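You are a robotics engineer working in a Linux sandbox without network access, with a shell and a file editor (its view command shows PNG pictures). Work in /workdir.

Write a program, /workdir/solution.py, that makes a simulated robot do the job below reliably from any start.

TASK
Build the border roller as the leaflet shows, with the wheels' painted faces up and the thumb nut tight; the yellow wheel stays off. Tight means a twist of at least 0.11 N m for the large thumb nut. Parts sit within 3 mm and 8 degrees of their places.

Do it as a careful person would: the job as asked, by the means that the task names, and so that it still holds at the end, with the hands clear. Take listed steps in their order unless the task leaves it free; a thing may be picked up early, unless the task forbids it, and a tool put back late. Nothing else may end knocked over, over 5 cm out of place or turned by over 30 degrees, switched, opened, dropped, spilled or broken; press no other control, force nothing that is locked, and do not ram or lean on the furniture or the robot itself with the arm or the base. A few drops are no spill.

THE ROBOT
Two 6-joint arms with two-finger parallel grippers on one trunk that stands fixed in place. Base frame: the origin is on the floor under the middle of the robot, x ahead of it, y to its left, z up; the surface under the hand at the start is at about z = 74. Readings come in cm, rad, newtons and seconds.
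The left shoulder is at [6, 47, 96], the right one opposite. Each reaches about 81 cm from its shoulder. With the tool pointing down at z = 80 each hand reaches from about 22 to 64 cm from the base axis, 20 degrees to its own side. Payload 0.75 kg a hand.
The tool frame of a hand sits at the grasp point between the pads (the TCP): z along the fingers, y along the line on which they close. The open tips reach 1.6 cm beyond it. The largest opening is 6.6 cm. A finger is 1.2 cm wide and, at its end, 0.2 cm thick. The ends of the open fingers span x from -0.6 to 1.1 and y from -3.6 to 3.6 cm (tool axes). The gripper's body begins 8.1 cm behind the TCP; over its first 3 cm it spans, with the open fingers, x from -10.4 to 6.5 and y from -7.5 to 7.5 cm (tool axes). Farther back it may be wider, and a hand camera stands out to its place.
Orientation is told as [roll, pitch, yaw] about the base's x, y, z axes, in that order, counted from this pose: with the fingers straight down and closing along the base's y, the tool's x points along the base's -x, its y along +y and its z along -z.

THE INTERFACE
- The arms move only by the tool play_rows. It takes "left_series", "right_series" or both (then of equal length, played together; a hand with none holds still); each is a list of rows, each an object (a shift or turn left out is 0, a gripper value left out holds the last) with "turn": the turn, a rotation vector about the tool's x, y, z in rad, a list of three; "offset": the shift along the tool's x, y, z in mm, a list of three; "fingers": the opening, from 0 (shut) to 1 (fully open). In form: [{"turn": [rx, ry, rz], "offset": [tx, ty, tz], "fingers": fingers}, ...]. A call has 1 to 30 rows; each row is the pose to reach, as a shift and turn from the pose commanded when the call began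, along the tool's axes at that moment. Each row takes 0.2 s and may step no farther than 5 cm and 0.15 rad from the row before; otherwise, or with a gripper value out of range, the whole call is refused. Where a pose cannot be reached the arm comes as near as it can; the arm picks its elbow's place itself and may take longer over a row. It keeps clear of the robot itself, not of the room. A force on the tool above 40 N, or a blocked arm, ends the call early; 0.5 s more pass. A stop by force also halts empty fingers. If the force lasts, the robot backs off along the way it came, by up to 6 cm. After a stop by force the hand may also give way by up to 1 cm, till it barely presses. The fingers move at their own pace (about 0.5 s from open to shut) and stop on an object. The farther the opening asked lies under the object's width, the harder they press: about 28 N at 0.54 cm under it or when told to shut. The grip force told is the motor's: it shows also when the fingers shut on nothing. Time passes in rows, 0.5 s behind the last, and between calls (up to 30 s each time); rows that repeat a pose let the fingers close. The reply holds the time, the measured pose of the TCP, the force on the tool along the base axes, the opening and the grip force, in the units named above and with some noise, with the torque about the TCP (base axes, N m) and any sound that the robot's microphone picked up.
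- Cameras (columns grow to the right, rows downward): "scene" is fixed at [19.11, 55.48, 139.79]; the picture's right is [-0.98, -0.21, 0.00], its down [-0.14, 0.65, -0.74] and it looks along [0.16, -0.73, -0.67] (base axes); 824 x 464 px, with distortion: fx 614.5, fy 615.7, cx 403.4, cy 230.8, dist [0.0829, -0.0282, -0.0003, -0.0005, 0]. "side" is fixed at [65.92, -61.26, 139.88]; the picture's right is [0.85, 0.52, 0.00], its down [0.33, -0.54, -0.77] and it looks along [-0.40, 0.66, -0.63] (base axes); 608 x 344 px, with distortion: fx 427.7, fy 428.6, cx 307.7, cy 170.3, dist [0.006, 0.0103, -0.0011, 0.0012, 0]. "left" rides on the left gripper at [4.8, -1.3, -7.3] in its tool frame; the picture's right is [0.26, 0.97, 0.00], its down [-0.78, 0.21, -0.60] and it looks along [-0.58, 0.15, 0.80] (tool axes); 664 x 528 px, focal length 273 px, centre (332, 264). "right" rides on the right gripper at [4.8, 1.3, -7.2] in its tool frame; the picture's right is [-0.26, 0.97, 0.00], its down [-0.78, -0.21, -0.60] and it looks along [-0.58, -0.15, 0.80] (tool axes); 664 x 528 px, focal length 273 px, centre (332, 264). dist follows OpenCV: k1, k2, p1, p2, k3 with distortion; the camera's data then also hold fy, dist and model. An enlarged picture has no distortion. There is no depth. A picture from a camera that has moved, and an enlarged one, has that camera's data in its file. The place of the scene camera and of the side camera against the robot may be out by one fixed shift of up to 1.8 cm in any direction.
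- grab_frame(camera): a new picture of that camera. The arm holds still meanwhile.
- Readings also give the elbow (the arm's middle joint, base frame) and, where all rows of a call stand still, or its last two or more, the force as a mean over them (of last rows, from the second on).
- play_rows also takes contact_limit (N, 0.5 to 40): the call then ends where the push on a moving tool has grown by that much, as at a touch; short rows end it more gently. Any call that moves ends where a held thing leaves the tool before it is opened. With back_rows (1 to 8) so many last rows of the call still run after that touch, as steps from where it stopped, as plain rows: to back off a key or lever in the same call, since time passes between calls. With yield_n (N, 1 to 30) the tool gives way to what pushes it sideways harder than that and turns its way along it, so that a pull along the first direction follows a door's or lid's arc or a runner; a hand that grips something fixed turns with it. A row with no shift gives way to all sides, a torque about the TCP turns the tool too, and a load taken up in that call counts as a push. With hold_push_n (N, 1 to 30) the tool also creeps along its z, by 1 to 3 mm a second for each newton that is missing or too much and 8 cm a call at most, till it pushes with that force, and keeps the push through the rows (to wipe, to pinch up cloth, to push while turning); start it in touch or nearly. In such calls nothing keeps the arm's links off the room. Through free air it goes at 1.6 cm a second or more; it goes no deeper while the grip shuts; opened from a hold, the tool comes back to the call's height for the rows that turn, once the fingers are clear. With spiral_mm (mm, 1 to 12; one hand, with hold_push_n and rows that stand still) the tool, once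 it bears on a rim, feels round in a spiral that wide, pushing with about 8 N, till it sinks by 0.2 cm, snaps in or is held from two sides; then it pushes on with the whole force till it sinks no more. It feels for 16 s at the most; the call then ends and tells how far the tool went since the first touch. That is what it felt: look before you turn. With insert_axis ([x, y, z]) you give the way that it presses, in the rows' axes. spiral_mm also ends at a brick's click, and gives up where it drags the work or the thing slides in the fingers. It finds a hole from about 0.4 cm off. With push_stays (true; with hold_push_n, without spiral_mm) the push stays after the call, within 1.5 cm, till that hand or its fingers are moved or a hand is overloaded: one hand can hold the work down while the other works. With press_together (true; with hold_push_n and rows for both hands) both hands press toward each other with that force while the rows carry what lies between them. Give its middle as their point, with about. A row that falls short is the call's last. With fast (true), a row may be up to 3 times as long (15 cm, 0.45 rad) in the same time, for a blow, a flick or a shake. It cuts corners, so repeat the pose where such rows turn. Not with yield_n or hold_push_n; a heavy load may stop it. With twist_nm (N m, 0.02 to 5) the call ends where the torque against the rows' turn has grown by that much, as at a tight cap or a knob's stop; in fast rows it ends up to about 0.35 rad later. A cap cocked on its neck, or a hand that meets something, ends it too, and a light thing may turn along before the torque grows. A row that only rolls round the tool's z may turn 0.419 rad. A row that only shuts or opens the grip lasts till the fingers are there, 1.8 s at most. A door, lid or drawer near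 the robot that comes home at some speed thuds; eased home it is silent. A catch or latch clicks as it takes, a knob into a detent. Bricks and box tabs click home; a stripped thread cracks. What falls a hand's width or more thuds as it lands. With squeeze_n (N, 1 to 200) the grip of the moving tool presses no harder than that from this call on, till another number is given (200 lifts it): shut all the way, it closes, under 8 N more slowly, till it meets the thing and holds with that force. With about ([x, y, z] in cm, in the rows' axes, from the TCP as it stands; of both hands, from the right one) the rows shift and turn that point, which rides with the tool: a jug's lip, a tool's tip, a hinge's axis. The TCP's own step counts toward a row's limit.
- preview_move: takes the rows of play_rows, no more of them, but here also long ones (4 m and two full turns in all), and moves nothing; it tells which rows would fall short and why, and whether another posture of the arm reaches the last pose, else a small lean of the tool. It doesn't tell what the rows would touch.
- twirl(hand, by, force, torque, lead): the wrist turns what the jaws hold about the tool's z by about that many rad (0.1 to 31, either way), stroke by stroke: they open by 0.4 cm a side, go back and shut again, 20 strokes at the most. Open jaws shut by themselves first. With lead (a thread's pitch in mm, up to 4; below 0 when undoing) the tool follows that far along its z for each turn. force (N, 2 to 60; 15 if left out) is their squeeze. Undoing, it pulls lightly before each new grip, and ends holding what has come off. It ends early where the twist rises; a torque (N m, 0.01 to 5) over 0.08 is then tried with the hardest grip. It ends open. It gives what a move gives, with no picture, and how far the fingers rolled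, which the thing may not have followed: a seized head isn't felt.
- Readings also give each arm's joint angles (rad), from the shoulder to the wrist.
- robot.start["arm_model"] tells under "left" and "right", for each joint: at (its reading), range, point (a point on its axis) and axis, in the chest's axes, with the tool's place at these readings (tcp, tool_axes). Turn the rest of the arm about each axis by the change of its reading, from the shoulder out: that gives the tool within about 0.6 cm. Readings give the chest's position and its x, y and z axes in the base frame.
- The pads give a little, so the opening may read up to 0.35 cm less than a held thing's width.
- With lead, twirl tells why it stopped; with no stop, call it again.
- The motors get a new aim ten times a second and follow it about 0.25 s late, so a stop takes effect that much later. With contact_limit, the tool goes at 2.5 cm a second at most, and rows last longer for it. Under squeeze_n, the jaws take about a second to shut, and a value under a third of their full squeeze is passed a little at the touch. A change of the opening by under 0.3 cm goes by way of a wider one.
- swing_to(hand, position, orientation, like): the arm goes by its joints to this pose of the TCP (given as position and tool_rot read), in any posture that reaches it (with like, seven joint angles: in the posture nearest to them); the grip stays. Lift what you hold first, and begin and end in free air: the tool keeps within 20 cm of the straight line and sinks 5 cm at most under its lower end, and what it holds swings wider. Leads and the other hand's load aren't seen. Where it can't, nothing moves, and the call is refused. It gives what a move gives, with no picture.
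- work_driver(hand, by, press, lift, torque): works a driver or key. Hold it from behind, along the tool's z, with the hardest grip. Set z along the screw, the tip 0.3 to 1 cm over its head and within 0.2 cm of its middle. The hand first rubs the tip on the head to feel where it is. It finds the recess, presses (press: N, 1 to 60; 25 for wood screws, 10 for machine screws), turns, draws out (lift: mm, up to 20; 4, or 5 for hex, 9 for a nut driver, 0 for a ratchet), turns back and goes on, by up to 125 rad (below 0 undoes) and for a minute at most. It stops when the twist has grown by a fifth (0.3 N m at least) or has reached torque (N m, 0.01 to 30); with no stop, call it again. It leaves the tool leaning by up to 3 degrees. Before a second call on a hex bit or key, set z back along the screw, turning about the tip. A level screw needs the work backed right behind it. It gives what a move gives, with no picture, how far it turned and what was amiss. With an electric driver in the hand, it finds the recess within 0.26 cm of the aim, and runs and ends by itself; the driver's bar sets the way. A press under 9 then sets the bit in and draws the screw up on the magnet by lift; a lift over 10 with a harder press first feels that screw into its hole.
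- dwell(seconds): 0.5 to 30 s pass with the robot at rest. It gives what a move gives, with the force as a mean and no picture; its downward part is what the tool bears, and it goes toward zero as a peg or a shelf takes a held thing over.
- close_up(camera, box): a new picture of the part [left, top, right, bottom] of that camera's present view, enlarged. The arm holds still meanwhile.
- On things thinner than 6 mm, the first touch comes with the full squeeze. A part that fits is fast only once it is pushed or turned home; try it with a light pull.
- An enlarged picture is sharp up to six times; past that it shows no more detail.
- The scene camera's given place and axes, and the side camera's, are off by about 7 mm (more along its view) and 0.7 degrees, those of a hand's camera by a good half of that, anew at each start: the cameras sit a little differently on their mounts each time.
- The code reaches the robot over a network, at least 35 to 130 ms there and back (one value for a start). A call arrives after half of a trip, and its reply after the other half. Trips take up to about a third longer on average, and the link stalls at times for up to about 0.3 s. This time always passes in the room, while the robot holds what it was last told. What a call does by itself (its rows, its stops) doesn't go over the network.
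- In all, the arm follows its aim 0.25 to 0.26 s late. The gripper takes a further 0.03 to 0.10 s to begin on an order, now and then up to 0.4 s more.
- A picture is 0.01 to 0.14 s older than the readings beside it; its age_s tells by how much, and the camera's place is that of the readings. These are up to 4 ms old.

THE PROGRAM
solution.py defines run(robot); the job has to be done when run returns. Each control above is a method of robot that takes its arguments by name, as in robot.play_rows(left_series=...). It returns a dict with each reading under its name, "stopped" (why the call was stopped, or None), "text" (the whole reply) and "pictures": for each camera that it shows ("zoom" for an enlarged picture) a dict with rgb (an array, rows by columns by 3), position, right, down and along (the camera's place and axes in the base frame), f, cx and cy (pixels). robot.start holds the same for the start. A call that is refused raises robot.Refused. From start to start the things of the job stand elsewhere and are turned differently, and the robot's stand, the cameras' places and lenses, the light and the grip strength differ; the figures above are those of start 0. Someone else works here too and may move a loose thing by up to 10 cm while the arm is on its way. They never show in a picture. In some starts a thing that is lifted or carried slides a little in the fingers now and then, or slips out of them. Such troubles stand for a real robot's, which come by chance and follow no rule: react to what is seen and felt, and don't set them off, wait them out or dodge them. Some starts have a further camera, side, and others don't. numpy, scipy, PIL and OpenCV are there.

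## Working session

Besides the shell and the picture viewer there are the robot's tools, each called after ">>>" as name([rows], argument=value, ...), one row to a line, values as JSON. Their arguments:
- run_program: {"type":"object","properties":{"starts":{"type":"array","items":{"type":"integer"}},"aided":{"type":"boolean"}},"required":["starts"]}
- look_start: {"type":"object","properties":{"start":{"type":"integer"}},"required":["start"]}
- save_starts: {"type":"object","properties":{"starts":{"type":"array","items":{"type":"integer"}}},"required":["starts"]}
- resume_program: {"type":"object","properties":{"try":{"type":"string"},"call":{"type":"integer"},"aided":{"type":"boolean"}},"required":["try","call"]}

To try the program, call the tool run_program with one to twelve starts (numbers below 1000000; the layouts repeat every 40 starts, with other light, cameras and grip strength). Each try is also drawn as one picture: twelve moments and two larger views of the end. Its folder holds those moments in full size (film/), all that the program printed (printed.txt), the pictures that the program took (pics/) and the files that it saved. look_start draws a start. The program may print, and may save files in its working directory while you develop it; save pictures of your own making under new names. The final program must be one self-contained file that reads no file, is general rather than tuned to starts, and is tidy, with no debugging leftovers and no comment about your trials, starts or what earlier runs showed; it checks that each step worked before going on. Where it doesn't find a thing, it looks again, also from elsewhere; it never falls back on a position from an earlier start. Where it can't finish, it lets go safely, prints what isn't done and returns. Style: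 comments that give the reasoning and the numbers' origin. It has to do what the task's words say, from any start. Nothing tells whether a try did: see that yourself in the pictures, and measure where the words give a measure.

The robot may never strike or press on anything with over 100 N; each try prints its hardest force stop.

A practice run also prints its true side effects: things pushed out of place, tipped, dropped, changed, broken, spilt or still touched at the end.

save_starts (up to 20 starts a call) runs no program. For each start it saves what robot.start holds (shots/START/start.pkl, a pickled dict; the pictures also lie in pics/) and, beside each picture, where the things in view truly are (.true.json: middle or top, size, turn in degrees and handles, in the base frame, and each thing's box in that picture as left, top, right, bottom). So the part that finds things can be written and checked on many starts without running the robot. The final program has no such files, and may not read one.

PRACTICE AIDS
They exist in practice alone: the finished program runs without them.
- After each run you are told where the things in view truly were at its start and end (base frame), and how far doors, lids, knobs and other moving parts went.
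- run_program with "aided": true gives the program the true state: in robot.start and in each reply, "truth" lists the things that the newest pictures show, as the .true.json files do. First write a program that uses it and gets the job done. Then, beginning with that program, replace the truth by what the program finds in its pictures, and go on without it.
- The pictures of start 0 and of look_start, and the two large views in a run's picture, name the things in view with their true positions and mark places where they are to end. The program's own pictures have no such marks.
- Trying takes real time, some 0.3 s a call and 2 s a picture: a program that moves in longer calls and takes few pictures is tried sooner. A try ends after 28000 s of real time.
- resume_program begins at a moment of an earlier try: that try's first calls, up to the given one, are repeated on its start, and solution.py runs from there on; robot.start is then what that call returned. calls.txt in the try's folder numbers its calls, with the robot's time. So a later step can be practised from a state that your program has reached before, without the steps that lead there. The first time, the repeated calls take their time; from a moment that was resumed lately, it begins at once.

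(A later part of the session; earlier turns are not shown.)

>>> run_program(starts=[45,78,76,67,75,73,77,65,89,51,61,40])

```text
start 45: the program ran to its end; ended at 622 s after 416 calls; force stops 0; side effects: none; picture: runs/027_start45/film.png
truly, at the start (base frame, cm): roller handle middle [45.4, 28.1, 79.1], turned 78.0 degrees; black spacer middle [32.6, -2.9, 74.4], turned -81.0 degrees; blue wave wheel middle [36.6, 23.9, 74.8], turned 73.0 degrees; black spacer middle [44.4, 13.8, 74.4], turned -39.0 degrees; green tree wheel middle [32.7, -15.0, 74.8], turned 56.0 degrees; black spacer middle [19.9, -3.7, 74.4], turned 137.0 degrees; red hill wheel middle [29.9, 12.7, 74.8], turned 133.0 degrees; large thumb nut middle [29.0, 3.3, 74.7], turned -81.0 degrees; model hut middle [38.8, 52.8, 75.3], turned 180.0 degrees; lighthouse tower middle [40.8, 58.4, 76.2], turned -175.0 degrees; yellow road wheel middle [45.7, -2.0, 74.8], turned -129.0 degrees; red globe segment middle [30.6, -25.3, 79.9], turned -90.0 degrees; long sand layer middle [34.0, 62.4, 74.5], turned -90.0 degrees; blue globe segment middle [22.4, -25.3, 79.9], turned -90.0 degrees; green globe segment middle [38.8, -25.3, 79.9], turned -90.0 degrees; model fir middle [46.8, 60.4, 75.9], turned -180.0 degrees
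truly, at the end (base frame, cm): roller handle middle [24.0, 11.4, 79.1], turned 81.0 degrees; black spacer middle [22.8, 3.5, 78.6], turned -36.0 degrees; blue wave wheel middle [22.8, 3.5, 77.4], turned -76.0 degrees; green tree wheel middle [22.8, 3.5, 79.8], turned -34.0 degrees; red hill wheel middle [22.8, 3.5, 82.2], turned 72.0 degrees; large thumb nut middle [22.8, 3.5, 83.8], turned 7.0 degrees; red globe segment middle [30.6, -25.3, 79.9], turned -90.0 degrees; blue globe segment middle [22.4, -25.3, 79.9], turned -90.0 degrees; green globe segment middle [38.8, -25.3, 79.9], turned -90.0 degrees; globe pillar middle [38.2, -35.5, 84.0], turned -180.0 degrees; south cap middle [24.7, -38.0, 79.3], turned -90.0 degrees; drying board middle [34.7, -25.0, 74.9], turned -90.0 degrees; purple globe segment middle [47.0, -25.3, 79.9], turned -90.0 degrees; weighted globe foot middle [34.7, -50.0, 75.7], turned -90.0 degrees; model hut middle [38.8, 52.8, 75.3], turned 180.0 degrees; lighthouse tower middle [40.8, 58.4, 76.2], turned -175.0 degrees
The roller is built and its nut is tight.

start 78: the program ran to its end; ended at 460 s after 322 calls; force stops 0; side effects: none; picture: runs/027_start78/film.png
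truly, at the start (base frame, cm): roller handle middle [41.2, 10.0, 79.1], turned -90.0 degrees; black spacer middle [33.7, -13.3, 74.4], turned 64.0 degrees; blue wave wheel middle [37.3, -5.2, 74.8], turned 124.0 degrees; black spacer middle [29.2, -18.5, 74.4], turned 64.0 degrees; green tree wheel middle [41.2, -20.0, 74.8], turned 125.0 degrees; black spacer middle [47.0, 7.3, 74.4], turned -162.0 degrees; red hill wheel middle [32.6, 15.6, 74.8], turned 162.0 degrees; large thumb nut middle [29.3, 3.9, 74.7], turned 65.0 degrees; red globe segment middle [35.6, -30.3, 79.9], turned -90.0 degrees; blue globe segment middle [27.4, -30.3, 79.9], turned -90.0 degrees; yellow road wheel middle [50.7, -7.0, 74.8], turned -129.0 degrees; green globe segment middle [43.8, -30.3, 79.9], turned -90.0 degrees; drying board middle [39.7, -30.0, 74.9], turned -90.0 degrees; purple globe segment middle [52.0, -30.3, 79.9], turned -90.0 degrees; globe pillar middle [43.2, -40.5, 84.0], turned 180.0 degrees; south cap middle [29.7, -43.0, 79.3], turned -90.0 degrees
truly, at the end (base frame, cm): roller handle middle [23.4, -5.0, 79.1], turned -89.0 degrees; black spacer middle [23.1, 3.0, 76.2], turned 20.0 degrees; blue wave wheel middle [23.1, 3.0, 77.4], turned -119.0 degrees; black spacer middle [23.1, 3.1, 78.6], turned -9.0 degrees; green tree wheel middle [23.1, 3.1, 79.8], turned 40.0 degrees; black spacer middle [23.1, 3.0, 81.0], turned 173.0 degrees; red hill wheel middle [23.1, 3.0, 82.2], turned 132.0 degrees; large thumb nut middle [23.1, 3.0, 84.4], turned 129.0 degrees; blue globe segment middle [27.4, -30.3, 79.9], turned -90.0 degrees; red globe segment middle [35.6, -30.3, 79.9], turned -90.0 degrees; green globe segment middle [43.8, -30.3, 79.9], turned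 -90.0 degrees; south cap middle [29.7, -43.0, 79.3], turned -90.0 degrees; drying board middle [39.7, -30.0, 74.9], turned -90.0 degrees; globe pillar middle [43.2, -40.5, 84.0], turned 180.0 degrees; purple globe segment middle [52.0, -30.3, 79.9], turned -90.0 degrees; model hut middle [43.8, 47.8, 75.3], turned 180.0 degrees
Looking again: the fingers do not get to the part.
Giving up: the handle lies where it cannot be held while the nut is turned.
Not done: tightening the nut.

start 76: the program ran to its end; ended at 1396 s after 720 calls; force stops 0; side effects: none; picture: runs/027_start76/film.png
truly, at the start (base frame, cm): roller handle middle [31.1, -1.1, 79.1], turned -126.0 degrees; black spacer middle [19.7, -9.9, 74.4], turned -159.0 degrees; blue wave wheel middle [46.3, 2.3, 74.8], turned -11.0 degrees; black spacer middle [18.8, 15.1, 74.4], turned -141.0 degrees; green tree wheel middle [43.6, -16.5, 74.8], turned 20.0 degrees; black spacer middle [36.6, -18.2, 74.4], turned -44.0 degrees; red hill wheel middle [48.6, 15.8, 74.8], turned 159.0 degrees; large thumb nut middle [20.5, -21.5, 74.7], turned -48.0 degrees; red globe segment middle [30.6, -30.3, 79.9], turned -90.0 degrees; green globe segment middle [38.8, -30.3, 79.9], turned -90.0 degrees; yellow road wheel middle [45.7, -7.0, 74.8], turned -129.0 degrees; blue globe segment middle [22.4, -30.3, 79.9], turned -90.0 degrees; drying board middle [34.7, -30.0, 74.9], turned -90.0 degrees; purple globe segment middle [47.0, -30.3, 79.9], turned -90.0 degrees; globe pillar middle [38.2, -40.5, 84.0], turned -180.0 degrees; model hut middle [38.8, 47.8, 75.3], turned 180.0 degrees
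truly, at the end (base frame, cm): roller handle middle [26.8, -5.8, 79.1], turned -84.0 degrees; black spacer middle [26.1, 2.2, 78.6], turned -176.0 degrees; blue wave wheel middle [26.1, 2.2, 77.4], turned -87.0 degrees; black spacer middle [18.8, 15.1, 74.4], turned -141.0 degrees; green tree wheel middle [26.0, 2.1, 79.8], turned -40.0 degrees; red hill wheel middle [48.6, 15.8, 74.8], turned 159.0 degrees; large thumb nut middle [20.5, -21.5, 74.7], turned -48.0 degrees; red globe segment middle [30.6, -30.3, 79.9], turned -90.0 degrees; blue globe segment middle [22.4, -30.3, 79.9], turned -90.0 degrees; green globe segment middle [38.8, -30.3, 79.9], turned -90.0 degrees; globe pillar middle [38.2, -40.5, 84.0], turned -180.0 degrees; drying board middle [34.7, -30.0, 74.9], turned -90.0 degrees; south cap middle [24.7, -43.0, 79.3], turned -90.0 degrees; purple globe segment middle [47.0, -30.3, 79.9], turned -90.0 degrees; lighthouse tower middle [40.8, 53.4, 76.2], turned -175.0 degrees; weighted globe foot middle [34.7, -55.0, 75.7], turned -90.0 degrees
Looking again: the fingers cannot get at the spacer part.
Looking again: the fingers do not get to the part.
Looking again: the fingers cannot get at the spacer part.
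Looking again: the fingers cannot get at the spacer part.
Looking again: the fingers cannot get at the spacer part.
Looking again: the fingers cannot get at the spacer part.
Looking again: the fingers cannot get at the spacer part.
Looking again: the fingers cannot get at the spacer part.
Looking again: the fingers cannot get at the spacer part.
Looking again: the fingers cannot get at the spacer part.
Looking again: the fingers cannot get at the spacer part.
Looking again: the fingers cannot get at the spacer part.
Not done: putting on the spacer part, putting on the red part, putting on the nut part, tightening the nut.

start 67: the program ran to its end; ended at 658 s after 429 calls; force stops 0; side effects: none; picture: runs/027_start67/film.png
truly, at the start (base frame, cm): roller handle middle [34.4, 12.0, 79.1], turned 89.0 degrees; black spacer middle [48.0, 2.3, 74.4], turned -62.0 degrees; blue wave wheel middle [36.3, -9.2, 74.8], turned 105.0 degrees; black spacer middle [40.8, 3.8, 74.4], turned -116.0 degrees; green tree wheel middle [27.7, -17.2, 74.8], turned 149.0 degrees; black spacer middle [26.8, -10.3, 74.4], turned 71.0 degrees; red hill wheel middle [24.3, 13.3, 74.8], turned -45.0 degrees; large thumb nut middle [18.8, -9.9, 74.7], turned -130.0 degrees; yellow road wheel middle [45.7, -12.0, 74.8], turned -129.0 degrees; red globe segment middle [30.6, -35.3, 79.9], turned -90.0 degrees; green globe segment middle [38.8, -35.3, 79.9], turned -90.0 degrees; blue globe segment middle [22.4, -35.3, 79.9], turned -90.0 degrees; purple globe segment middle [47.0, -35.3, 79.9], turned -90.0 degrees; drying board middle [34.7, -35.0, 74.9], turned -90.0 degrees; leaflet middle [64.2, -4.6, 87.3], turned -86.0 degrees; globe pillar middle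 [38.2, -45.5, 84.0], turned -180.0 degrees
truly, at the end (base frame, cm): roller handle middle [30.8, 8.4, 79.1], turned 28.0 degrees; black spacer middle [23.8, 4.7, 81.0], turned -109.0 degrees; blue wave wheel middle [23.8, 4.7, 77.4], turned -121.0 degrees; black spacer middle [23.8, 4.7, 76.2], turned 138.0 degrees; green tree wheel middle [23.8, 4.7, 79.8], turned 44.0 degrees; black spacer middle [23.8, 4.7, 78.6], turned 69.0 degrees; red hill wheel middle [23.8, 4.7, 82.2], turned 14.0 degrees; large thumb nut middle [23.8, 4.7, 83.8], turned 35.0 degrees; red globe segment middle [30.6, -35.3, 79.9], turned -90.0 degrees; blue globe segment middle [22.4, -35.3, 79.9], turned -90.0 degrees; green globe segment middle [38.8, -35.3, 79.9], turned -90.0 degrees; drying board middle [34.7, -35.0, 74.9], turned -90.0 degrees; purple globe segment middle [47.0, -35.3, 79.9], turned -90.0 degrees; globe pillar middle [38.2, -45.5, 84.0], turned -180.0 degrees; south cap middle [24.7, -48.0, 79.3], turned -90.0 degrees; model hut middle [38.8, 42.8, 75.3], turned 180.0 degrees
Looking again: the nut part is not on the axle.
The roller is built and its nut is tight.

start 75: the program ran to its end; ended at 608 s after 431 calls; force stops 0; side effects: none; picture: runs/027_start75/film.png
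truly, at the start (base frame, cm): roller handle middle [58.8, 3.8, 79.1], turned 80.0 degrees; black spacer middle [37.0, -23.9, 74.4], turned -72.0 degrees; blue wave wheel middle [33.0, 3.6, 74.8], turned -156.0 degrees; black spacer middle [36.4, -13.9, 74.4], turned 64.0 degrees; green tree wheel middle [52.6, -28.1, 74.8], turned 166.0 degrees; black spacer middle [42.5, -26.2, 74.4], turned 64.0 degrees; red hill wheel middle [50.0, 1.4, 74.8], turned 146.0 degrees; large thumb nut middle [37.9, -30.8, 74.7], turned -105.0 degrees; blue globe segment middle [32.4, -40.3, 79.9], turned -90.0 degrees; yellow road wheel middle [55.7, -17.0, 74.8], turned -129.0 degrees; red globe segment middle [40.6, -40.3, 79.9], turned -90.0 degrees; green globe segment middle [48.8, -40.3, 79.9], turned -90.0 degrees; drying board middle [44.7, -40.0, 74.9], turned -90.0 degrees; model hut middle [48.8, 37.8, 75.3], turned 180.0 degrees; purple globe segment middle [57.0, -40.3, 79.9], turned -90.0 degrees
truly, at the end (base frame, cm): roller handle middle [36.1, -7.1, 79.1], turned -42.0 degrees; black spacer middle [30.1, -1.8, 76.2], turned -75.0 degrees; blue wave wheel middle [30.1, -1.8, 77.4], turned -37.0 degrees; black spacer middle [30.1, -1.8, 81.0], turned 48.0 degrees; green tree wheel middle [30.1, -1.8, 79.8], turned 89.0 degrees; black spacer middle [30.1, -1.8, 78.6], turned 63.0 degrees; red hill wheel middle [30.1, -1.8, 82.2], turned -179.0 degrees; large thumb nut middle [30.2, -1.8, 83.8], turned -132.0 degrees; blue globe segment middle [32.4, -40.3, 79.9], turned -90.0 degrees; red globe segment middle [40.6, -40.3, 79.9], turned -90.0 degrees; green globe segment middle [48.8, -40.3, 79.9], turned -90.0 degrees; drying board middle [44.7, -40.0,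 74.9], turned -90.0 degrees; south cap middle [34.7, -53.0, 79.3], turned -90.0 degrees; model hut middle [48.8, 37.8, 75.3], turned 180.0 degrees; long sand layer middle [44.0, 47.4, 74.5], turned -90.0 degrees; globe pillar middle [48.2, -50.5, 84.0], turned 180.0 degrees
Looking again: the nut part is not where it was.
The roller is built and its nut is tight.

start 73: the program ran to its end; ended at 448 s after 308 calls; force stops 0; side effects: none; picture: runs/027_start73/film.png
truly, at the start (base frame, cm): roller handle middle [42.7, 0.7, 79.1], turned -91.0 degrees; black spacer middle [51.3, -17.1, 74.4], turned 41.0 degrees; blue wave wheel middle [56.6, 19.9, 74.8], turned -91.0 degrees; black spacer middle [62.6, -8.4, 74.4], turned 41.0 degrees; green tree wheel middle [43.0, -20.5, 74.8], turned 169.0 degrees; black spacer middle [37.4, -8.8, 74.4], turned -107.0 degrees; red hill wheel middle [46.4, 18.2, 74.8], turned -17.0 degrees; large thumb nut middle [34.7, -2.6, 74.7], turned -99.0 degrees; blue globe segment middle [32.4, -30.3, 79.9], turned -90.0 degrees; red globe segment middle [40.6, -30.3, 79.9], turned -90.0 degrees; green globe segment middle [48.8, -30.3, 79.9], turned -90.0 degrees; drying board middle [44.7, -30.0, 74.9], turned -90.0 degrees; yellow road wheel middle [55.7, -7.0, 74.8], turned -129.0 degrees; purple globe segment middle [57.0, -30.3, 79.9], turned -90.0 degrees; south cap middle [34.7, -43.0, 79.3], turned -90.0 degrees; globe pillar middle [48.2, -40.5, 84.0], turned 180.0 degrees
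truly, at the end (base frame, cm): roller handle middle [28.1, -6.1, 79.1], turned -104.0 degrees; black spacer middle [30.0, 1.7, 78.6], turned 25.0 degrees; blue wave wheel middle [30.0, 1.7, 77.4], turned -78.0 degrees; black spacer middle [30.0, 1.6, 81.0], turned 9.0 degrees; green tree wheel middle [30.0, 1.7, 79.8], turned 32.0 degrees; black spacer middle [30.0, 1.7, 76.2], turned -104.0 degrees; red hill wheel middle [30.0, 1.6, 82.2], turned -16.0 degrees; large thumb nut middle [31.4, -2.9, 74.7], turned -136.0 degrees; blue globe segment middle [32.4, -30.3, 79.9], turned -90.0 degrees; red globe segment middle [40.6, -30.3, 79.9], turned -90.0 degrees; south cap middle [34.7, -43.0, 79.3], turned -90.0 degrees; green globe segment middle [48.8, -30.3, 79.9], turned -90.0 degrees; drying board middle [44.7, -30.0, 74.9], turned -90.0 degrees; globe pillar middle [48.2, -40.5, 84.0], turned 180.0 degrees; purple globe segment middle [57.0, -30.3, 79.9], turned -90.0 degrees; model hut middle [48.8, 47.8, 75.3], turned 180.0 degrees
Looking again: the spacer part is not where it was.
Giving up: the nut part cannot be brought to the axle.
Not done: putting on the nut part, tightening the nut.

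start 77: the program ran to its end; ended at 1244 s after 711 calls; force stops 0; side effects: none; picture: runs/027_start77/film.png
truly, at the start (base frame, cm): roller handle middle [46.3, 10.0, 79.1], turned -145.0 degrees; black spacer middle [59.9, 15.7, 74.4], turned 45.0 degrees; blue wave wheel middle [50.0, 22.9, 74.8], turned 73.0 degrees; black spacer middle [40.6, 27.5, 74.4], turned 100.0 degrees; green tree wheel middle [40.2, -5.3, 74.8], turned 74.0 degrees; black spacer middle [54.4, 28.9, 74.4], turned 170.0 degrees; red hill wheel middle [61.9, 31.5, 74.8], turned -35.0 degrees; large thumb nut middle [40.6, 21.0, 74.7], turned -109.0 degrees; blue globe segment middle [37.4, -20.3, 79.9], turned -90.0 degrees; red globe segment middle [45.6, -20.3, 79.9], turned -90.0 degrees; green globe segment middle [53.8, -20.3, 79.9], turned -90.0 degrees; drying board middle [49.7, -20.0, 74.9], turned -90.0 degrees; south cap middle [39.7, -33.0, 79.3], turned -90.0 degrees; purple globe segment middle [62.0, -20.3, 79.9], turned -90.0 degrees; globe pillar middle [53.2, -30.5, 84.0], turned -180.0 degrees; yellow road wheel middle [60.7, 3.0, 74.8], turned -129.0 degrees
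truly, at the end (base frame, cm): roller handle middle [33.1, 8.2, 79.1], turned 98.0 degrees; blue wave wheel middle [34.2, 0.3, 77.4], turned 117.0 degrees; black spacer middle [34.2, 0.3, 76.2], turned 134.0 degrees; green tree wheel middle [34.2, 0.3, 79.8], turned -53.0 degrees; black spacer middle [34.1, 0.3, 78.6], turned -144.0 degrees; red hill wheel middle [34.2, 0.3, 82.2], turned -5.0 degrees; large thumb nut middle [34.2, 0.3, 84.4], turned -54.0 degrees; blue globe segment middle [37.4, -20.3, 79.9], turned -90.0 degrees; south cap middle [39.7, -33.0, 79.3], turned -90.0 degrees; red globe segment middle [45.6, -20.3, 79.9], turned -90.0 degrees; globe pillar middle [53.2, -30.5, 84.0], turned -180.0 degrees; green globe segment middle [53.8, -20.3, 79.9], turned -90.0 degrees; drying board middle [49.7, -20.0, 74.9], turned -90.0 degrees; weighted globe foot middle [49.7, -45.0, 75.7], turned -90.0 degrees; purple globe segment middle [62.0, -20.3, 79.9], turned -90.0 degrees
Looking again: the handle's far end is not where it was.
Looking again: the handle's far end is not where it was.
Looking again: the handle's far end is not where it was.
Looking again: the handle's far end is not where it was.
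Looking again: the handle's far end is not where it was.
Looking again: the handle's far end is not where it was.
Looking again: the handle's far end is not where it was.
Looking again: the handle's far end is not where it was.
Looking again: the handle's far end is not where it was.
Looking again: the handle's far end is not where it was.
Looking again: the handle's far end is not where it was.
Looking again: the handle's far end is not where it was.
Not done: tightening the nut.

start 65: the program ran to its end; ended at 585 s after 406 calls; force stops 0; side effects: none; picture: runs/027_start65/film.png
truly, at the start (base frame, cm): roller handle middle [41.2, -1.4, 79.1], turned -165.0 degrees; black spacer middle [38.3, 8.3, 74.4], turned 23.0 degrees; blue wave wheel middle [58.1, 3.4, 74.8], turned -16.0 degrees; black spacer middle [52.0, 16.1, 74.4], turned 121.0 degrees; green tree wheel middle [58.6, 11.9, 74.8], turned 149.0 degrees; black spacer middle [38.8, -20.4, 74.4], turned -3.0 degrees; red hill wheel middle [36.6, 16.7, 74.8], turned -66.0 degrees; large thumb nut middle [48.8, 7.8, 74.7], turned 172.0 degrees; blue globe segment middle [32.4, -30.3, 79.9], turned -90.0 degrees; red globe segment middle [40.6, -30.3, 79.9], turned -90.0 degrees; green globe segment middle [48.8, -30.3, 79.9], turned -90.0 degrees; yellow road wheel middle [55.7, -7.0, 74.8], turned -129.0 degrees; drying board middle [44.7, -30.0, 74.9], turned -90.0 degrees; purple globe segment middle [57.0, -30.3, 79.9], turned -90.0 degrees; globe pillar middle [48.2, -40.5, 84.0], turned -180.0 degrees; south cap middle [34.7, -43.0, 79.3], turned -90.0 degrees
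truly, at the end (base frame, cm): roller handle middle [30.3, -8.0, 79.1], turned -91.0 degrees; black spacer middle [30.4, 0.0, 76.2], turned -23.0 degrees; blue wave wheel middle [30.4, 0.0, 77.4], turned -128.0 degrees; black spacer middle [30.4, 0.0, 78.6], turned 152.0 degrees; green tree wheel middle [30.4, 0.0, 79.8], turned 179.0 degrees; black spacer middle [30.4, 0.0, 81.0], turned -108.0 degrees; red hill wheel middle [30.4, 0.0, 82.2], turned -22.0 degrees; large thumb nut middle [30.4, 0.0, 83.8], turned -144.0 degrees; blue globe segment middle [32.4, -30.3, 79.9], turned -90.0 degrees; red globe segment middle [40.6, -30.3, 79.9], turned -90.0 degrees; south cap middle [34.7, -43.0, 79.3], turned -90.0 degrees; green globe segment middle [48.8, -30.3, 79.9], turned -90.0 degrees; drying board middle [44.7, -30.0, 74.9], turned -90.0 degrees; globe pillar middle [48.2, -40.5, 84.0], turned -180.0 degrees; purple globe segment middle [57.0, -30.3, 79.9], turned -90.0 degrees; weighted globe foot middle [44.7, -55.0, 75.7], turned -90.0 degrees
The roller is built and its nut is tight.

start 89: the program ran to its end; ended at 648 s after 452 calls; force stops 0; side effects: none; picture: runs/027_start89/film.png
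truly, at the start (base frame, cm): roller handle middle [49.2, 12.1, 79.1], turned 178.0 degrees; black spacer middle [35.4, 14.7, 74.4], turned 26.0 degrees; blue wave wheel middle [45.5, 20.2, 74.8], turned 68.0 degrees; black spacer middle [36.2, 35.5, 74.4], turned 174.0 degrees; green tree wheel middle [53.6, -11.2, 74.8], turned 166.0 degrees; black spacer middle [61.8, 19.6, 74.4], turned 36.0 degrees; red hill wheel middle [59.6, 27.5, 74.8], turned -44.0 degrees; large thumb nut middle [34.9, 21.9, 74.7], turned -29.0 degrees; blue globe segment middle [37.4, -20.3, 79.9], turned -90.0 degrees; model hut middle [53.8, 57.8, 75.3], turned 180.0 degrees; red globe segment middle [45.6, -20.3, 79.9], turned -90.0 degrees; lighthouse tower middle [55.8, 63.4, 76.2], turned -175.0 degrees; green globe segment middle [53.8, -20.3, 79.9], turned -90.0 degrees; long sand layer middle [49.0, 67.4, 74.5], turned -90.0 degrees; drying board middle [49.7, -20.0, 74.9], turned -90.0 degrees; model fir middle [61.8, 65.4, 75.9], turned -180.0 degrees
truly, at the end (base frame, cm): roller handle middle [38.6, 7.0, 79.1], turned 60.0 degrees; black spacer middle [34.6, 0.1, 78.6], turned 117.0 degrees; blue wave wheel middle [34.5, 0.1, 77.4], turned 169.0 degrees; black spacer middle [34.6, 0.1, 76.2], turned -140.0 degrees; green tree wheel middle [34.6, 0.1, 79.8], turned -29.0 degrees; black spacer middle [34.6, 0.1, 81.0], turned 82.0 degrees; red hill wheel middle [34.6, 0.1, 82.2], turned -13.0 degrees; large thumb nut middle [34.6, 0.1, 83.8], turned 41.0 degrees; blue globe segment middle [37.4, -20.3, 79.9], turned -90.0 degrees; south cap middle [39.7, -33.0, 79.3], turned -90.0 degrees; red globe segment middle [45.6, -20.3, 79.9], turned -90.0 degrees; globe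 pillar middle [53.2, -30.5, 84.0], turned -180.0 degrees; green globe segment middle [53.8, -20.3, 79.9], turned -90.0 degrees; drying board middle [49.7, -20.0, 74.9], turned -90.0 degrees; weighted globe foot middle [49.7, -45.0, 75.7], turned -90.0 degrees
Looking again: the fingers slipped off the nut.
The roller is built and its nut is tight.

start 51: the program ran to its end; ended at 531 s after 381 calls; force stops 0; side effects: none; picture: runs/027_start51/film.png
truly, at the start (base frame, cm): roller handle middle [45.4, 8.0, 79.1], turned -179.0 degrees; black spacer middle [45.6, 17.9, 74.4], turned 51.0 degrees; blue wave wheel middle [52.4, 26.6, 74.8], turned 4.0 degrees; black spacer middle [35.8, 14.4, 74.4], turned -63.0 degrees; green tree wheel middle [52.3, -3.2, 74.8], turned 176.0 degrees; black spacer middle [49.1, 13.5, 74.4], turned 149.0 degrees; red hill wheel middle [38.3, 30.8, 74.8], turned -6.0 degrees; large thumb nut middle [58.9, 10.8, 74.7], turned -38.0 degrees; blue globe segment middle [37.4, -20.3, 79.9], turned -90.0 degrees; red globe segment middle [45.6, -20.3, 79.9], turned -90.0 degrees; green globe segment middle [53.8, -20.3, 79.9], turned -90.0 degrees; drying board middle [49.7, -20.0, 74.9], turned -90.0 degrees; south cap middle [39.7, -33.0, 79.3], turned -90.0 degrees; yellow road wheel middle [60.7, 3.0, 74.8], turned -129.0 degrees; model hut middle [53.8, 57.8, 75.3], turned 180.0 degrees
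truly, at the end (base frame, cm): roller handle middle [37.7, 6.4, 79.1], turned 60.0 degrees; black spacer middle [33.8, -0.5, 78.6], turned 63.0 degrees; blue wave wheel middle [33.8, -0.5, 77.4], turned 49.0 degrees; black spacer middle [33.8, -0.5, 76.2], turned 26.0 degrees; green tree wheel middle [33.7, -0.5, 79.8], turned 116.0 degrees; black spacer middle [33.8, -0.5, 81.0], turned -154.0 degrees; red hill wheel middle [33.8, -0.5, 82.2], turned 53.0 degrees; large thumb nut middle [33.8, -0.5, 83.8], turned 5.0 degrees; blue globe segment middle [37.4, -20.3, 79.9], turned -90.0 degrees; south cap middle [39.7, -33.0, 79.3], turned -90.0 degrees; red globe segment middle [45.6, -20.3, 79.9], turned -90.0 degrees; globe pillar middle [53.2, -30.5, 84.0], turned -180.0 degrees; green globe segment middle [53.8, -20.3, 79.9], turned -90.0 degrees; drying board middle [49.7, -20.0, 74.9], turned -90.0 degrees; weighted globe foot middle [49.7, -45.0, 75.7], turned -90.0 degrees
The roller is built and its nut is tight.

start 61: the program ran to its end; ended at 555 s after 400 calls; force stops 0; side effects: none; picture: runs/027_start61/film.png
truly, at the start (base frame, cm): roller handle middle [38.0, 2.3, 79.1], turned -170.0 degrees; black spacer middle [50.7, -16.8, 74.4], turned -17.0 degrees; blue wave wheel middle [53.9, 24.6, 74.8], turned 102.0 degrees; black spacer middle [41.6, -5.2, 74.4], turned -47.0 degrees; green tree wheel middle [57.7, 7.5, 74.8], turned 172.0 degrees; black spacer middle [40.8, -9.2, 74.4], turned 89.0 degrees; red hill wheel middle [32.8, 13.4, 74.8], turned -6.0 degrees; large thumb nut middle [40.4, 19.0, 74.7], turned -129.0 degrees; blue globe segment middle [32.4, -25.3, 79.9], turned -90.0 degrees; red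 globe segment middle [40.6, -25.3, 79.9], turned -90.0 degrees; green globe segment middle [48.8, -25.3, 79.9], turned -90.0 degrees; drying board middle [44.7, -25.0, 74.9], turned -90.0 degrees; yellow road wheel middle [55.7, -2.0, 74.8], turned -129.0 degrees; purple globe segment middle [57.0, -25.3, 79.9], turned -90.0 degrees; globe pillar middle [48.2, -35.5, 84.0], turned -180.0 degrees; south cap middle [34.7, -38.0, 79.3], turned -90.0 degrees
truly, at the end (base frame, cm): roller handle middle [34.2, 5.4, 79.1], turned 46.0 degrees; black spacer middle [28.7, -0.4, 81.0], turned -122.0 degrees; blue wave wheel middle [28.7, -0.3, 77.4], turned 138.0 degrees; black spacer middle [28.7, -0.4, 78.6], turned -103.0 degrees; green tree wheel middle [28.7, -0.4, 79.8], turned -159.0 degrees; black spacer middle [28.7, -0.4, 76.2], turned 13.0 degrees; red hill wheel middle [28.7, -0.4, 82.2], turned 14.0 degrees; large thumb nut middle [28.7, -0.4, 83.8], turned -78.0 degrees; blue globe segment middle [32.4, -25.3, 79.9], turned -90.0 degrees; red globe segment middle [40.6, -25.3, 79.9], turned -90.0 degrees; south cap middle [34.7, -38.0, 79.3], turned -90.0 degrees; green globe segment middle [48.8, -25.3, 79.9], turned -90.0 degrees; globe pillar middle [48.2, -35.5, 84.0], turned -180.0 degrees; drying board middle [44.7, -25.0, 74.9], turned -90.0 degrees; weighted globe foot middle [44.7, -50.0, 75.7], turned -90.0 degrees; purple globe segment middle [57.0, -25.3, 79.9], turned -90.0 degrees
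The roller is built and its nut is tight.

start 40: the program ran to its end; ended at 547 s after 396 calls; force stops 0; side effects: none; picture: runs/027_start40/film.png
truly, at the start (base frame, cm): roller handle middle [30.0, -5.8, 79.1], turned -156.0 degrees; black spacer middle [45.2, -4.9, 74.4], turned -81.0 degrees; blue wave wheel middle [46.7, 6.9, 74.8], turned -94.0 degrees; black spacer middle [39.8, -27.9, 74.4], turned 20.0 degrees; green tree wheel middle [30.0, -19.4, 74.8], turned 174.0 degrees; black spacer middle [27.6, -25.6, 74.4], turned 26.0 degrees; red hill wheel middle [35.7, 10.4, 74.8], turned -150.0 degrees; large thumb nut middle [20.5, 6.7, 74.7], turned 47.0 degrees; yellow road wheel middle [45.7, -12.0, 74.8], turned -129.0 degrees; red globe segment middle [30.6, -35.3, 79.9], turned -90.0 degrees; green globe segment middle [38.8, -35.3, 79.9], turned -90.0 degrees; blue globe segment middle [22.4, -35.3, 79.9], turned -90.0 degrees; drying board middle [34.7, -35.0, 74.9], turned -90.0 degrees; purple globe segment middle [47.0, -35.3, 79.9], turned -90.0 degrees; leaflet middle [66.4, -2.6, 87.3], turned -91.0 degrees; globe pillar middle [38.2, -45.5, 84.0], turned 180.0 degrees
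truly, at the end (base frame, cm): roller handle middle [29.8, -8.2, 79.1], turned -39.0 degrees; black spacer middle [23.7, -3.2, 78.6], turned -37.0 degrees; blue wave wheel middle [23.7, -3.2, 77.4], turned 128.0 degrees; black spacer middle [23.6, -3.2, 81.0], turned -26.0 degrees; green tree wheel middle [23.7, -3.2, 79.8], turned 157.0 degrees; black spacer middle [23.6, -3.2, 76.2], turned -71.0 degrees; red hill wheel middle [23.7, -3.2, 82.2], turned -106.0 degrees; large thumb nut middle [23.7, -3.2, 83.8], turned -150.0 degrees; blue globe segment middle [22.4, -35.3, 79.9], turned -90.0 degrees; red globe segment middle [30.6, -35.3, 79.9], turned -90.0 degrees; green globe segment middle [38.8, -35.3, 79.9], turned -90.0 degrees; drying board middle [34.7, -35.0, 74.9], turned -90.0 degrees; globe pillar middle [38.2, -45.5, 84.0], turned 180.0 degrees; purple globe segment middle [47.0, -35.3, 79.9], turned -90.0 degrees; south cap middle [24.7, -48.0, 79.3], turned -90.0 degrees; model hut middle [38.8, 42.8, 75.3], turned 180.0 degrees
The roller is built and its nut is tight.
```

```bash
cd /workdir; for s in 78; do echo == $s; grep -v "roll t=\|errors" runs/027_start$s/dev.txt | (head -12; echo ...; tail -30) | cut -c1-250; done
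```

```text
== 78
[59] survey [('blue', [37.8, -5.7]), ('green', [41.5, -20.6]), ('red', [33.4, 15.0]), ('yellow', [51.1, -7.7]), ('spacer', [34.2, -13.8]), ('spacer', [29.5, -18.9]), ('spacer', [47.7, 6.5]), ('nut', [29.9, 3.4]), ('handle', [42.0, 17.2])] -90.0 0.888
[59] SHIFT to [24.  2.] 15.0 cost 28
[59] PICK handle [42.  17.2] left -60.0 0.0
[78]   work [-0.6   0.87] 0.59
[80]   work [ 0.11 -0.1 ] 0.59
[84]   closing [ 0.56 -0.36 -0.03]
[85]   grip 0.69
[94]   set down [-0.32 -0.42  7.3 ]
[97] THREAD cost 3 -0.0
[97] PICK spacer [ 34.16 -13.79] right 45.0 -10.0
[104]   find spacer [-0.34  0.85] 0.7 spacer
[106]   find spacer [-0.6   0.06] 0.71 spacer
...
```

```bash
cd /workdir; for s in 76; do echo == $s; grep  "PICK\|SHIFT\|THREAD\|SETBACK\|survey\|shy\|closing\|UNANCH" runs/027_start$s/dev.txt | cut -c1-250 | head -70; done
```

```text
== 76
[55] survey [('blue', [46.3, 2.7]), ('green', [43.8, -16.1]), ('red', [48.4, 16.2]), ('yellow', [45.8, -6.6]), ('spacer', [36.8, -17.8]), ('spacer', [19.8, -9.8]), ('spacer', [18.7, 15.2]), ('nut', [20.8, -21.4]), ('handle', [35.6, 5.4])] -126.0 0.93
[55] SHIFT to [26.  2.] 45.0 cost 65
[55] PICK handle [35.6  5.4] left -90.0 0.0
[80]   closing [ 0.51 -0.26 -0.32]
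[92] THREAD cost 1 -0.0
[92] PICK spacer [ 36.77 -17.83] right -0.0 -0.0
[105]   closing [-0.81 -1.17 -1.08]
[130] THREAD cost 5 -120.0
[130] PICK blue [46.3   2.68] left -45.0 15.0
[142]   closing [-0.49 -0.34 -1.47]
[170] THREAD cost 14 165.0
[170] PICK spacer [19.82 -9.82] right -180.0 15.0
[194]   closing [-0.38 -0.8  -0.02]
[219] THREAD cost 0 -0.0
[219] PICK green [ 43.8 -16.1] right 60.0 0.0
[230]   closing [0.34 1.21 0.38]
[256] THREAD cost 20 -75.0
[256] PICK spacer [18.71 15.2 ] left -180.0 20.0
[271] UNANCHORED [ 0.    0.13  0.03  0.04 -0.16 -0.07]
[271]   shy 0
[271]   shy 0.15
[271]   shy 0.3
[271] SETBACK the fingers cannot get at the spacer part
[332] survey [('red', [48.4, 16.2]), ('yellow', [45.8, -6.6]), ('spacer', [18.7, 15.2]), ('nut', [20.7, -21.4]), ('handle', [26.6, 2.2])] -87.0 0.8502811 0.31 [52.4, -25.6, 27.0, 18.4]
[332] THREAD cost 28 -60.0
[332] PICK spacer [18.72 15.18] left -180.0 20.0
[357] UNANCHORED [ 0.    0.09  0.03  0.03 -0.11 -0.05]
[357]   shy 0
[357]   shy 0.15
[369]   closing [-0.23  0.97 40.4 ]
[369] SETBACK the fingers do not get to the part
[436] survey [('red', [48.4, 16.2]), ('yellow', [45.8, -6.6]), ('spacer', [18.7, 15.2]), ('nut', [20.7, -21.4]), ('handle', [26.2, 2.0])] -84.0 0.87923694 0.33 [52.4, -25.6, 27.0, 18.4]
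[436] THREAD cost 36 -75.0
[436] PICK spacer [18.7  15.19] left -180.0 20.0
[469] UNANCHORED [-0.01  0.13  0.04  0.05 -0.17 -0.08]
[469]   shy 0
[469]   shy 0.15
[469]   shy 0.3
[469] SETBACK the fingers cannot get at the spacer part
[527] survey [('red', [48.4, 16.2]), ('yellow', [45.8, -6.6]), ('spacer', [18.7, 15.2]), ('nut', [20.7, -21.4]), ('handle', [26.0, 2.2])] -84.0 0.82216924 0.34 [52.4, -25.6, 27.0, 18.4]
[527] SHIFT to [32. 16.] 120.0 cost 37
[527] PICK spacer [18.69 15.18] left -180.0 40.0
[560] UNANCHORED [-0.    0.13  0.02  0.03 -0.13 -0.09]
[560]   shy 0
[560]   shy 0.15
[560]   shy 0.3
[560] SETBACK the fingers cannot get at the spacer part
[619] survey [('red', [48.4, 16.2]), ('yellow', [45.8, -6.6]), ('spacer', [18.7, 15.2]), ('nut', [20.7, -21.4]), ('handle', [26.2, 2.0])] -84.0 0.84669054 0.35 [52.4, -25.6, 27.0, 18.4]
[619] THREAD cost 44 -75.0
[619] PICK spacer [18.73 15.17] left -180.0 20.0
[658] UNANCHORED [ 0.01  0.08  0.02  0.02 -0.09 -0.04]
[658]   shy 0
[658]   shy 0.15
[658]   shy 0.3
[658] SETBACK the fingers cannot get at the spacer part
[725] survey [('red', [48.4, 16.2]), ('yellow', [45.8, -6.6]), ('spacer', [18.7, 15.2]), ('nut', [20.8, -21.4]), ('handle', [26.0, 2.2])] -84.0 0.8589889 0.35 [52.4, -25.6, 27.0, 18.4]
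[725] SHIFT to [32. 16.] 120.0 cost 45
[725] PICK spacer [18.71 15.16] left -180.0 40.0
[766] UNANCHORED [-0.    0.13  0.02  0.03 -0.13 -0.08]
[766]   shy 0
[766]   shy 0.15
[766]   shy 0.3
[766] SETBACK the fingers cannot get at the spacer part
[826] survey [('red', [48.4, 16.2]), ('yellow', [45.8, -6.6]), ('spacer', [18.7, 15.2]), ('nut', [20.7, -21.4]), ('handle', [26.2, 2.0])] -84.0 0.8315327 0.36 [52.4, -25.6, 27.0, 18.4]
[826] THREAD cost 52 -75.0
[826] PICK spacer [18.72 15.19] left -180.0 20.0
[865] UNANCHORED [ 0.    0.14  0.03  0.04 -0.16 -0.07]
[865]   shy 0
[865]   shy 0.15
[865]   shy 0.3
```

```bash
cd /workdir; tail -22 runs/027_start78/dev.txt | cut -c1-250; echo; grep -n "\[2[5-7][0-9]\]" runs/027_start76/dev.txt | cut -c1-200; echo; head -5 runs/027_start76/calls.txt | cut -c1-300; awk '{print}' runs/027_start76/calls.txt | sed -n 168,195p | cut -c1-220
```

```text
[336]   grip 2.35
[338]   in hand [ 0.02 -1.16  0.07] [ 0.3   0.35 -0.08] 0.86 at [0.11 0.01 0.53] w 2.35
[344]   work [0.14 1.21] 0.88
[344]   tip [-0.05 -0.5 ] 0.79
[346]   in hand [ 0.14  0.02 -0.03] [-0.73 -0.77  0.2 ] 0.87 at [0.12 0.01 0.53] w 2.35
[349]   aimed [ 0.39 -0.04  1.39]
[351]     depth 0.0 [ 0.37  0.69 -0.55] [1.7, -2.9, 5.5]
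[352]     depth 0.3 [-0.48  1.22 -2.08] [-1.0, 5.7, 1.8]
[353]     depth 0.6 [-0.69 -0.48 -0.18] [0.8, -1.5, 7.6]
[353]   in hand [-0.08 -0.16 -0.39] [-1.54 -0.56  0.47] 0.87 at [ 0.12 -0.01  0.49] w 2.26
[353]     sunk 5.8
[359]   on? nut [-1.24 -0.76  2.19] 0.81 nut
[359] SCREW left [   0.31 2321.28]
[359] HOLD right 28.0
[367]   way #######################.......................................................... -14.500000000000002
[370] UNANCHORED [-0.    0.    0.01  0.04 -0.01 -0.05]
[380]   closing [ 2.02 -0.94 16.91]
[380] SETBACK the fingers do not get to the part
[442] survey [('yellow', [51.2, -7.7]), ('handle', [24.0, 2.4])] -90.0 0.7897497 0.32 [55.1, -25.6, 26.0, 20.8]
[442]   errors [ 0.1   0.25 -0.41  2.31 -3.09 -1.33] [ 1.72  0.03 -5.68] [-0.13  0.23  0.2 ]
[442]   errors [-0.61  0.23 -0.15 -0.52  0.24  1.44] [ 4.43  1.59 -1.47] [-0.23 -0.16 -0.09]
[442] TROUBLE the handle lies where it cannot be held while the nut is turned

85:[250]     down [ 0.81  0.48 -0.41]
86:[256]   on? green [0.88 0.53 1.5 ] 0.7 green
87:[256] THREAD cost 20 -75.0
88:[256] PICK spacer [18.71 15.2 ] left -180.0 20.0
89:[268]   find spacer [-0.34 -0.66] 0.7 spacer
90:[271] UNANCHORED [ 0.    0.13  0.03  0.04 -0.16 -0.07]
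91:[271]   find spacer [-0.32 -0.29] 0.63 spacer
92:[271]   shy 0
93:[271]   shy 0.15
94:[271]   shy 0.3
95:[271] SETBACK the fingers cannot get at the spacer part

1 1.2 s play_rows
2 1.9 s swing_to
3 3.1 s play_rows
4 3.9 s swing_to
5 6.5 s play_rows
168 239.8 s play_rows
169 239.8 s close_up
170 241.4 s play_rows
171 242.3 s play_rows
172 243.3 s play_rows
173 244.4 s play_rows
174 245.4 s play_rows
175 245.4 s close_up
176 247.2 s play_rows
177 248.3 s play_rows
178 249.5 s play_rows
179 251.7 s play_rows
180 253.4 s play_rows
181 254.6 s play_rows
182 255.6 s play_rows
183 255.6 s close_up
184 263.2 s play_rows
185 268.4 s play_rows
186 268.6 s close_up
187 269.7 s play_rows
188 270.7 s play_rows
189 270.7 s close_up
190 271.1 s preview_move
191 271.1 s preview_move
192 271.2 s preview_move
193 273.0 s play_rows
194 274.5 s play_rows
195 275.3 s swing_to
```

```bash
cd /workdir; grep -h "errors" runs/027_start76/dev.txt | head -4; for s in 73; do echo == $s; grep  "PICK\|SHIFT\|THREAD\|SETBACK\|survey\|shy\|UNANCH\|TROUBLE\|set down" runs/027_start$s/dev.txt | cut -c1-300 | head -70; done;  for s in 77; do echo == $s; grep  "SHIFT\|SETBACK\|survey\|shy\|UNANCH\|TROUBLE\|set down\|way\|HOLD" runs/027_start$s/dev.txt | cut -c1-300 | head -24; done
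```

```text
[55]   errors [-1.01  0.38 -0.32  1.07  1.57  0.58] [4.05 3.76 1.11] [ 0.02 -0.15 -0.16]
[55]   errors [ 0.56  0.06 -0.15  0.29 -1.01  1.  ] [1.   2.39 1.9 ] [-0.34  0.09  0.07]
[332]   errors [-1.02  0.36 -0.25  1.08  1.51  0.6 ] [4.11 3.77 1.07] [-0.   -0.15 -0.16]
[332]   errors [ 0.56  0.08 -0.16  0.27 -1.01  0.97] [0.84 2.05 1.64] [-0.27  0.13  0.11]
== 73
[58] survey [('blue', [57.0, 19.9]), ('green', [43.2, -20.6]), ('red', [46.7, 18.3]), ('yellow', [56.1, -7.0]), ('spacer', [63.0, -8.4]), ('spacer', [51.6, -17.1]), ('spacer', [37.7, -8.8]), ('nut', [35.0, -2.5]), ('handle', [43.6, 8.4])] -93.0 0.8807968 0.42 [67.0, -25.8, 26.8, 25.4]
[58] SHIFT to [30.  2.] 0.0 cost 46
[58] PICK handle [43.6  8.4] left -60.0 0.0
[94]   set down [ 0.29 -0.56  2.2 ]
[97] THREAD cost 2 -15.0
[97] PICK spacer [37.66 -8.77] right 45.0 0.0
[105] SETBACK the spacer part is not where it was
[162] survey [('blue', [57.0, 19.9]), ('green', [43.2, -20.5]), ('red', [46.7, 18.3]), ('yellow', [56.0, -7.0]), ('spacer', [51.5, -17.1]), ('spacer', [35.7, -11.3]), ('spacer', [62.8, -8.3]), ('nut', [31.6, -2.8]), ('handle', [30.0, 2.0])] -102.0 0.69912773 0.4 [67.0, -25.8, 26.8, 25.4]
[162] THREAD cost 1 -15.0
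[162] PICK spacer [ 35.72 -11.28] right 30.0 0.0
[214] THREAD cost 2 -15.0
[214] PICK blue [57.01 19.92] left -30.0 10.0
[255] THREAD cost 2 -15.0
[255] PICK spacer [ 51.53 -17.08] right -0.0 -0.0
[293] THREAD cost 3 -45.0
[293] PICK green [ 43.16 -20.45] right 90.0 -10.0
[335] SHIFT to [42. -8.] 15.0 cost 33
[335] PICK spacer [62.84 -8.34] right 30.0 35.0
[360] UNANCHORED [-0.   -0.   -0.   -0.04 -0.    0.04]
[361]   set down [-0.41  0.22  0.28]
[364] THREAD cost 2 -15.0
[364] PICK spacer [41.96 -7.98] right 45.0 0.0
[401] THREAD cost 0 -30.0
[401] PICK red [46.69 18.27] left -30.0 0.0
[440] TROUBLE the nut part cannot be brought to the axle
== 77
[58] survey [('blue', [49.7, 22.8]), ('green', [40.0, -5.3]), ('red', [61.6, 31.4]), ('yellow', [60.4, 2.9]), ('spacer', [40.4, 27.4]), ('spacer', [59.6, 15.6]), ('spacer', [54.1, 28.8]), ('nut', [40.3, 21.0]), ('handle', [52.4, 14.6])] -144.0 0.85943776 0.23 [65.6, -15.2, 36.8, 29.6]
[58] SHIFT to [34.  0.] -120.0 cost 48
[92]   set down [-0.09  0.01  1.19]
[361] HOLD left 28.0
[367]   way ..............................#######################..............############.# 6.291666666666666
[367] SETBACK the handle's far end is not where it was
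[424] survey [('yellow', [60.4, 2.9]), ('handle', [34.2, 0.4])] 99.0 0.9054326 0.27 [65.6, -15.2, 36.8, 29.6]
[424] HOLD left 28.0
[440]   way ............................#######################............#.################ 6.5
[440] SETBACK the handle's far end is not where it was
[504] survey [('yellow', [60.5, 3.0]), ('handle', [33.6, 0.4])] 96.0 0.8909816 0.28 [65.6, -15.2, 36.8, 29.6]
[504] HOLD left 28.0
[522]   way .............................#######################............################# 6.799999999999999
[522] SETBACK the handle's far end is not where it was
[577] survey [('yellow', [60.4, 2.9]), ('handle', [34.2, 0.4])] 99.0 0.9068121 0.28 [65.6, -15.2, 36.8, 29.6]
[577] HOLD left 28.0
[595]   way ............................######################.............###.############## 6.512820512820513
[595] SETBACK the handle's far end is not where it was
[652] survey [('yellow', [60.4, 2.9]), ('handle', [34.2, 0.4])] 99.0 0.89699876 0.28 [65.6, -15.2, 36.8, 29.6]
[652] HOLD left 28.0
[670]   way ............................######################..............################# 6.551282051282051
[670] SETBACK the handle's far end is not where it was
[734] survey [('yellow', [60.5, 3.0]), ('handle', [34.2, 0.4])] 99.0 0.88059556 0.28 [65.6, -15.2, 36.8, 29.6]
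[734] HOLD left 28.0
```

```bash
cd /workdir; grep -B22 -A3 SETBACK runs/027_start67/dev.txt | cut -c1-200; echo; grep -B16 -A3 SETBACK runs/027_start89/dev.txt | cut -c1-230; grep -c UNANCH runs/027*/dev.txt; grep "set down" runs/02[457]*/dev.txt | awk -F'[][]' '{print $1,$4}' | cut -c6-
```

```text
[329]     sunk 10.0
[331]     down [ 0.08 -0.36  0.12]
[332]     down [ 0.15 -0.43 -0.01]
[333]     down [ 0.18 -0.33  0.2 ]
[340]   on? red [-0.39 -0.16 -2.23] 0.85 red
[340] THREAD cost 18 -15.0
[340] PICK nut [ 18.9  -10.11] right -180.0 20.0
[351]   find nut [ 0.21 -0.47] 0.72 nut
[354]   find nut [ 0.67 -0.02] 0.68 nut
[357]   closing [-0.19 -0.5  -0.42]
[359]   grip 2.37
[361]   in hand [-0.25  0.4   2.04] [ 0.1  -0.21 -0.04] 0.93 at [0.19 0.03 0.79] w 2.37
[371]   work [-0.73  1.48] 0.75
[371]   tip [-0.16 -0.04] 0.86
[373]   in hand [-0.43 -0.15  0.83] [-0.36  0.24  0.13] 0.86 at [0.15 0.02 0.88] w 2.37
[376]   aimed [-0.91 -0.63 -1.38]
[377]     depth 0.0 [ 0.38 -0.33 -2.22] [0.7, 6.2, 3.9]
[378]     depth 0.3 [-0.22  0.14  0.58] [-3.8, -20.4, -0.8]
[380]     depth 0.6 [-0.2  -0.63 -1.5 ] [-2.5, -10.5, 0.4]
[380]   in hand [ 0.32  0.04 -0.58] [-0.46  0.25  0.18] 0.86 at [0.18 0.02 0.82] w 2.37
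[380]     sunk 7.1
[386]   on? nut [-0.1  -0.17 -0.87] 0.89 None
[386] SETBACK the nut part is not on the axle
[446] survey [('yellow', [45.7, -12.2]), ('handle', [24.2, 4.6])] 27.0 0.9328495 0.33 [52.1, -30.2, 21.6, 18.4]
[446]   errors [-0.07  0.1  -0.28  1.27 -0.61  0.62] [ 2.73 -2.09 -3.71] [-0.23 -0.31 -0.23]
[446]   errors [ 0.41  0.14 -0.35 -1.66  0.86  2.71] [-3.21 -0.11  1.28] [-0.52  0.22  0.22]

[452]    roll t=456.7 q7 -2.586->2.592 of 2.600 M [-0.25, 0.09, 0.08] F [1.7, 2.5, -0.2] w 2.21 18.7  []
[459]    roll t=462.4 q7 2.594->-2.591 of -2.600 M [0.24, -0.04, -0.04] F [-1.9, -3.2, -0.4] w 4.12 0.1  []
[459]   nut [0.15 0.14 2.9 ] 0.85
[464]    moved [0.18 0.59 1.41]
[466]   grip 2.39
[466]    roll t=471.8 q7 -2.595->2.596 of 2.600 M [0.19, -0.06, 0.06] F [-3.0, -5.3, -0.4] w 2.39 18.4  []
[474]    roll t=477.4 q7 2.599->-2.596 of -2.600 M [-0.22, 0.06, 0.0] F [-2.8, -3.7, -1.5] w 4.1 0.1  []
[474]   nut [-0.   -0.11  2.02] 0.84
[479]    moved [0.16 0.1  0.72]
[481]   grip 2.3
[481]    roll t=486.9 q7 -2.595->2.593 of 2.600 M [-0.28, 0.16, 0.09] F [0.2, 1.1, 0.6] w 2.25 18.8  []
[489]    roll t=492.6 q7 2.600->-2.593 of -2.600 M [-0.23, 0.1, 0.0] F [4.4, 7.3, 0.3] w 4.13 0.0  []
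[489]   nut [-0.71 -0.98  1.22] 0.82
[494]    moved [0.86 0.56 0.9 ]
[497]   grip 2.35
[497]    roll t=501.2 q7 -2.597->0.849 of 2.600 M [-0.1, -0.06, -0.01] F [0.3, 1.5, 0.2] w 0.0 24.8 stopped in row 14 (right hand): the held thing left the tool; the comm []
[497] SETBACK the fingers slipped off the nut
[568] survey [('yellow', [60.8, 2.5]), ('handle', [35.0, 0.2])] 60.0 0.90601903 0.35 [66.1, -16.2, 36.4, 30.0]
[568]   errors [ 2.11  0.29 -0.47 -4.43 -1.49  0.48] [ 2.52 -4.33 -4.84] [-0.3   0.26  0.21]
[568]   errors [-1.55  0.79 -0.68  2.11  1.9   1.77] [-3.11  4.86  3.94] [-0.31 -0.15 -0.11]
runs/027_start40/dev.txt:0
runs/027_start45/dev.txt:1
runs/027_start51/dev.txt:0
runs/027_start61/dev.txt:0
runs/027_start65/dev.txt:0
runs/027_start67/dev.txt:0
runs/027_start73/dev.txt:1
runs/027_start75/dev.txt:0
runs/027_start76/dev.txt:12
runs/027_start77/dev.txt:0
runs/027_start78/dev.txt:1
runs/027_start89/dev.txt:0
024_start1/dev.txt: 0.97 1.86 0.93
024_start10/dev.txt: 1.7  0.16 1.24
024_start12/dev.txt: -0.08 -0.02  0.44
024_start13/dev.txt: -0.63 -0.08  2.04
024_start14/dev.txt: 1.45 0.65 1.53
024_start15/dev.txt: 0.52 0.1  1.59
024_start16/dev.txt: 0.61 0.23 0.21
024_start17/dev.txt: -0.5  -0.58  1.06
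024_start30/dev.txt: 0.35 0.55 0.43
024_start7/dev.txt: 0.39 1.62 0.31
024_start8/dev.txt: 0.07 0.2  0.42
025_start18/dev.txt: 0.04 0.94 2.05
025_start19/dev.txt: 0.75 0.34 1.13
025_start20/dev.txt: 0.37 0.13 1.35
025_start22/dev.txt: -0.32 -1.17  1.02
025_start23/dev.txt:  0.46 -1.03  0.31
025_start24/dev.txt: -0.49 -0.24  1.4 
025_start26/dev.txt:  0.28 -0.38  0.33
025_start28/dev.txt: 0.01 0.03 1.21
025_start29/dev.txt:  1.42 -2.68 10.17
025_start32/dev.txt: 1.59 0.36 0.89
025_start34/dev.txt: -0.53  1.24  1.92
025_start39/dev.txt: -0.33 -0.62  1.08
027_start40/dev.txt: 0.23 0.86 1.44
027_start45/dev.txt:  1.42 -0.65  2.7 
027_start45/dev.txt:  0.07 -0.31  0.99
027_start51/dev.txt: -0.28  0.23  1.88
027_start61/dev.txt:  0.43 -1.    2.69
027_start61/dev.txt: -0.11 -0.2   1.35
027_start65/dev.txt: 0.64 0.47 1.39
027_start67/dev.txt: 0.8  0.11 0.61
027_start73/dev.txt:  0.29 -0.56  2.2 
027_start73/dev.txt: -0.41  0.22  0.28
027_start75/dev.txt: -0.05  2.21  1.69
027_start76/dev.txt:  0.17 -1.    1.77
027_start77/dev.txt: -0.09  0.01  1.19
027_start78/dev.txt: -0.32 -0.42  7.3 
027_start89/dev.txt:  0.27 -0.06  0.81
```

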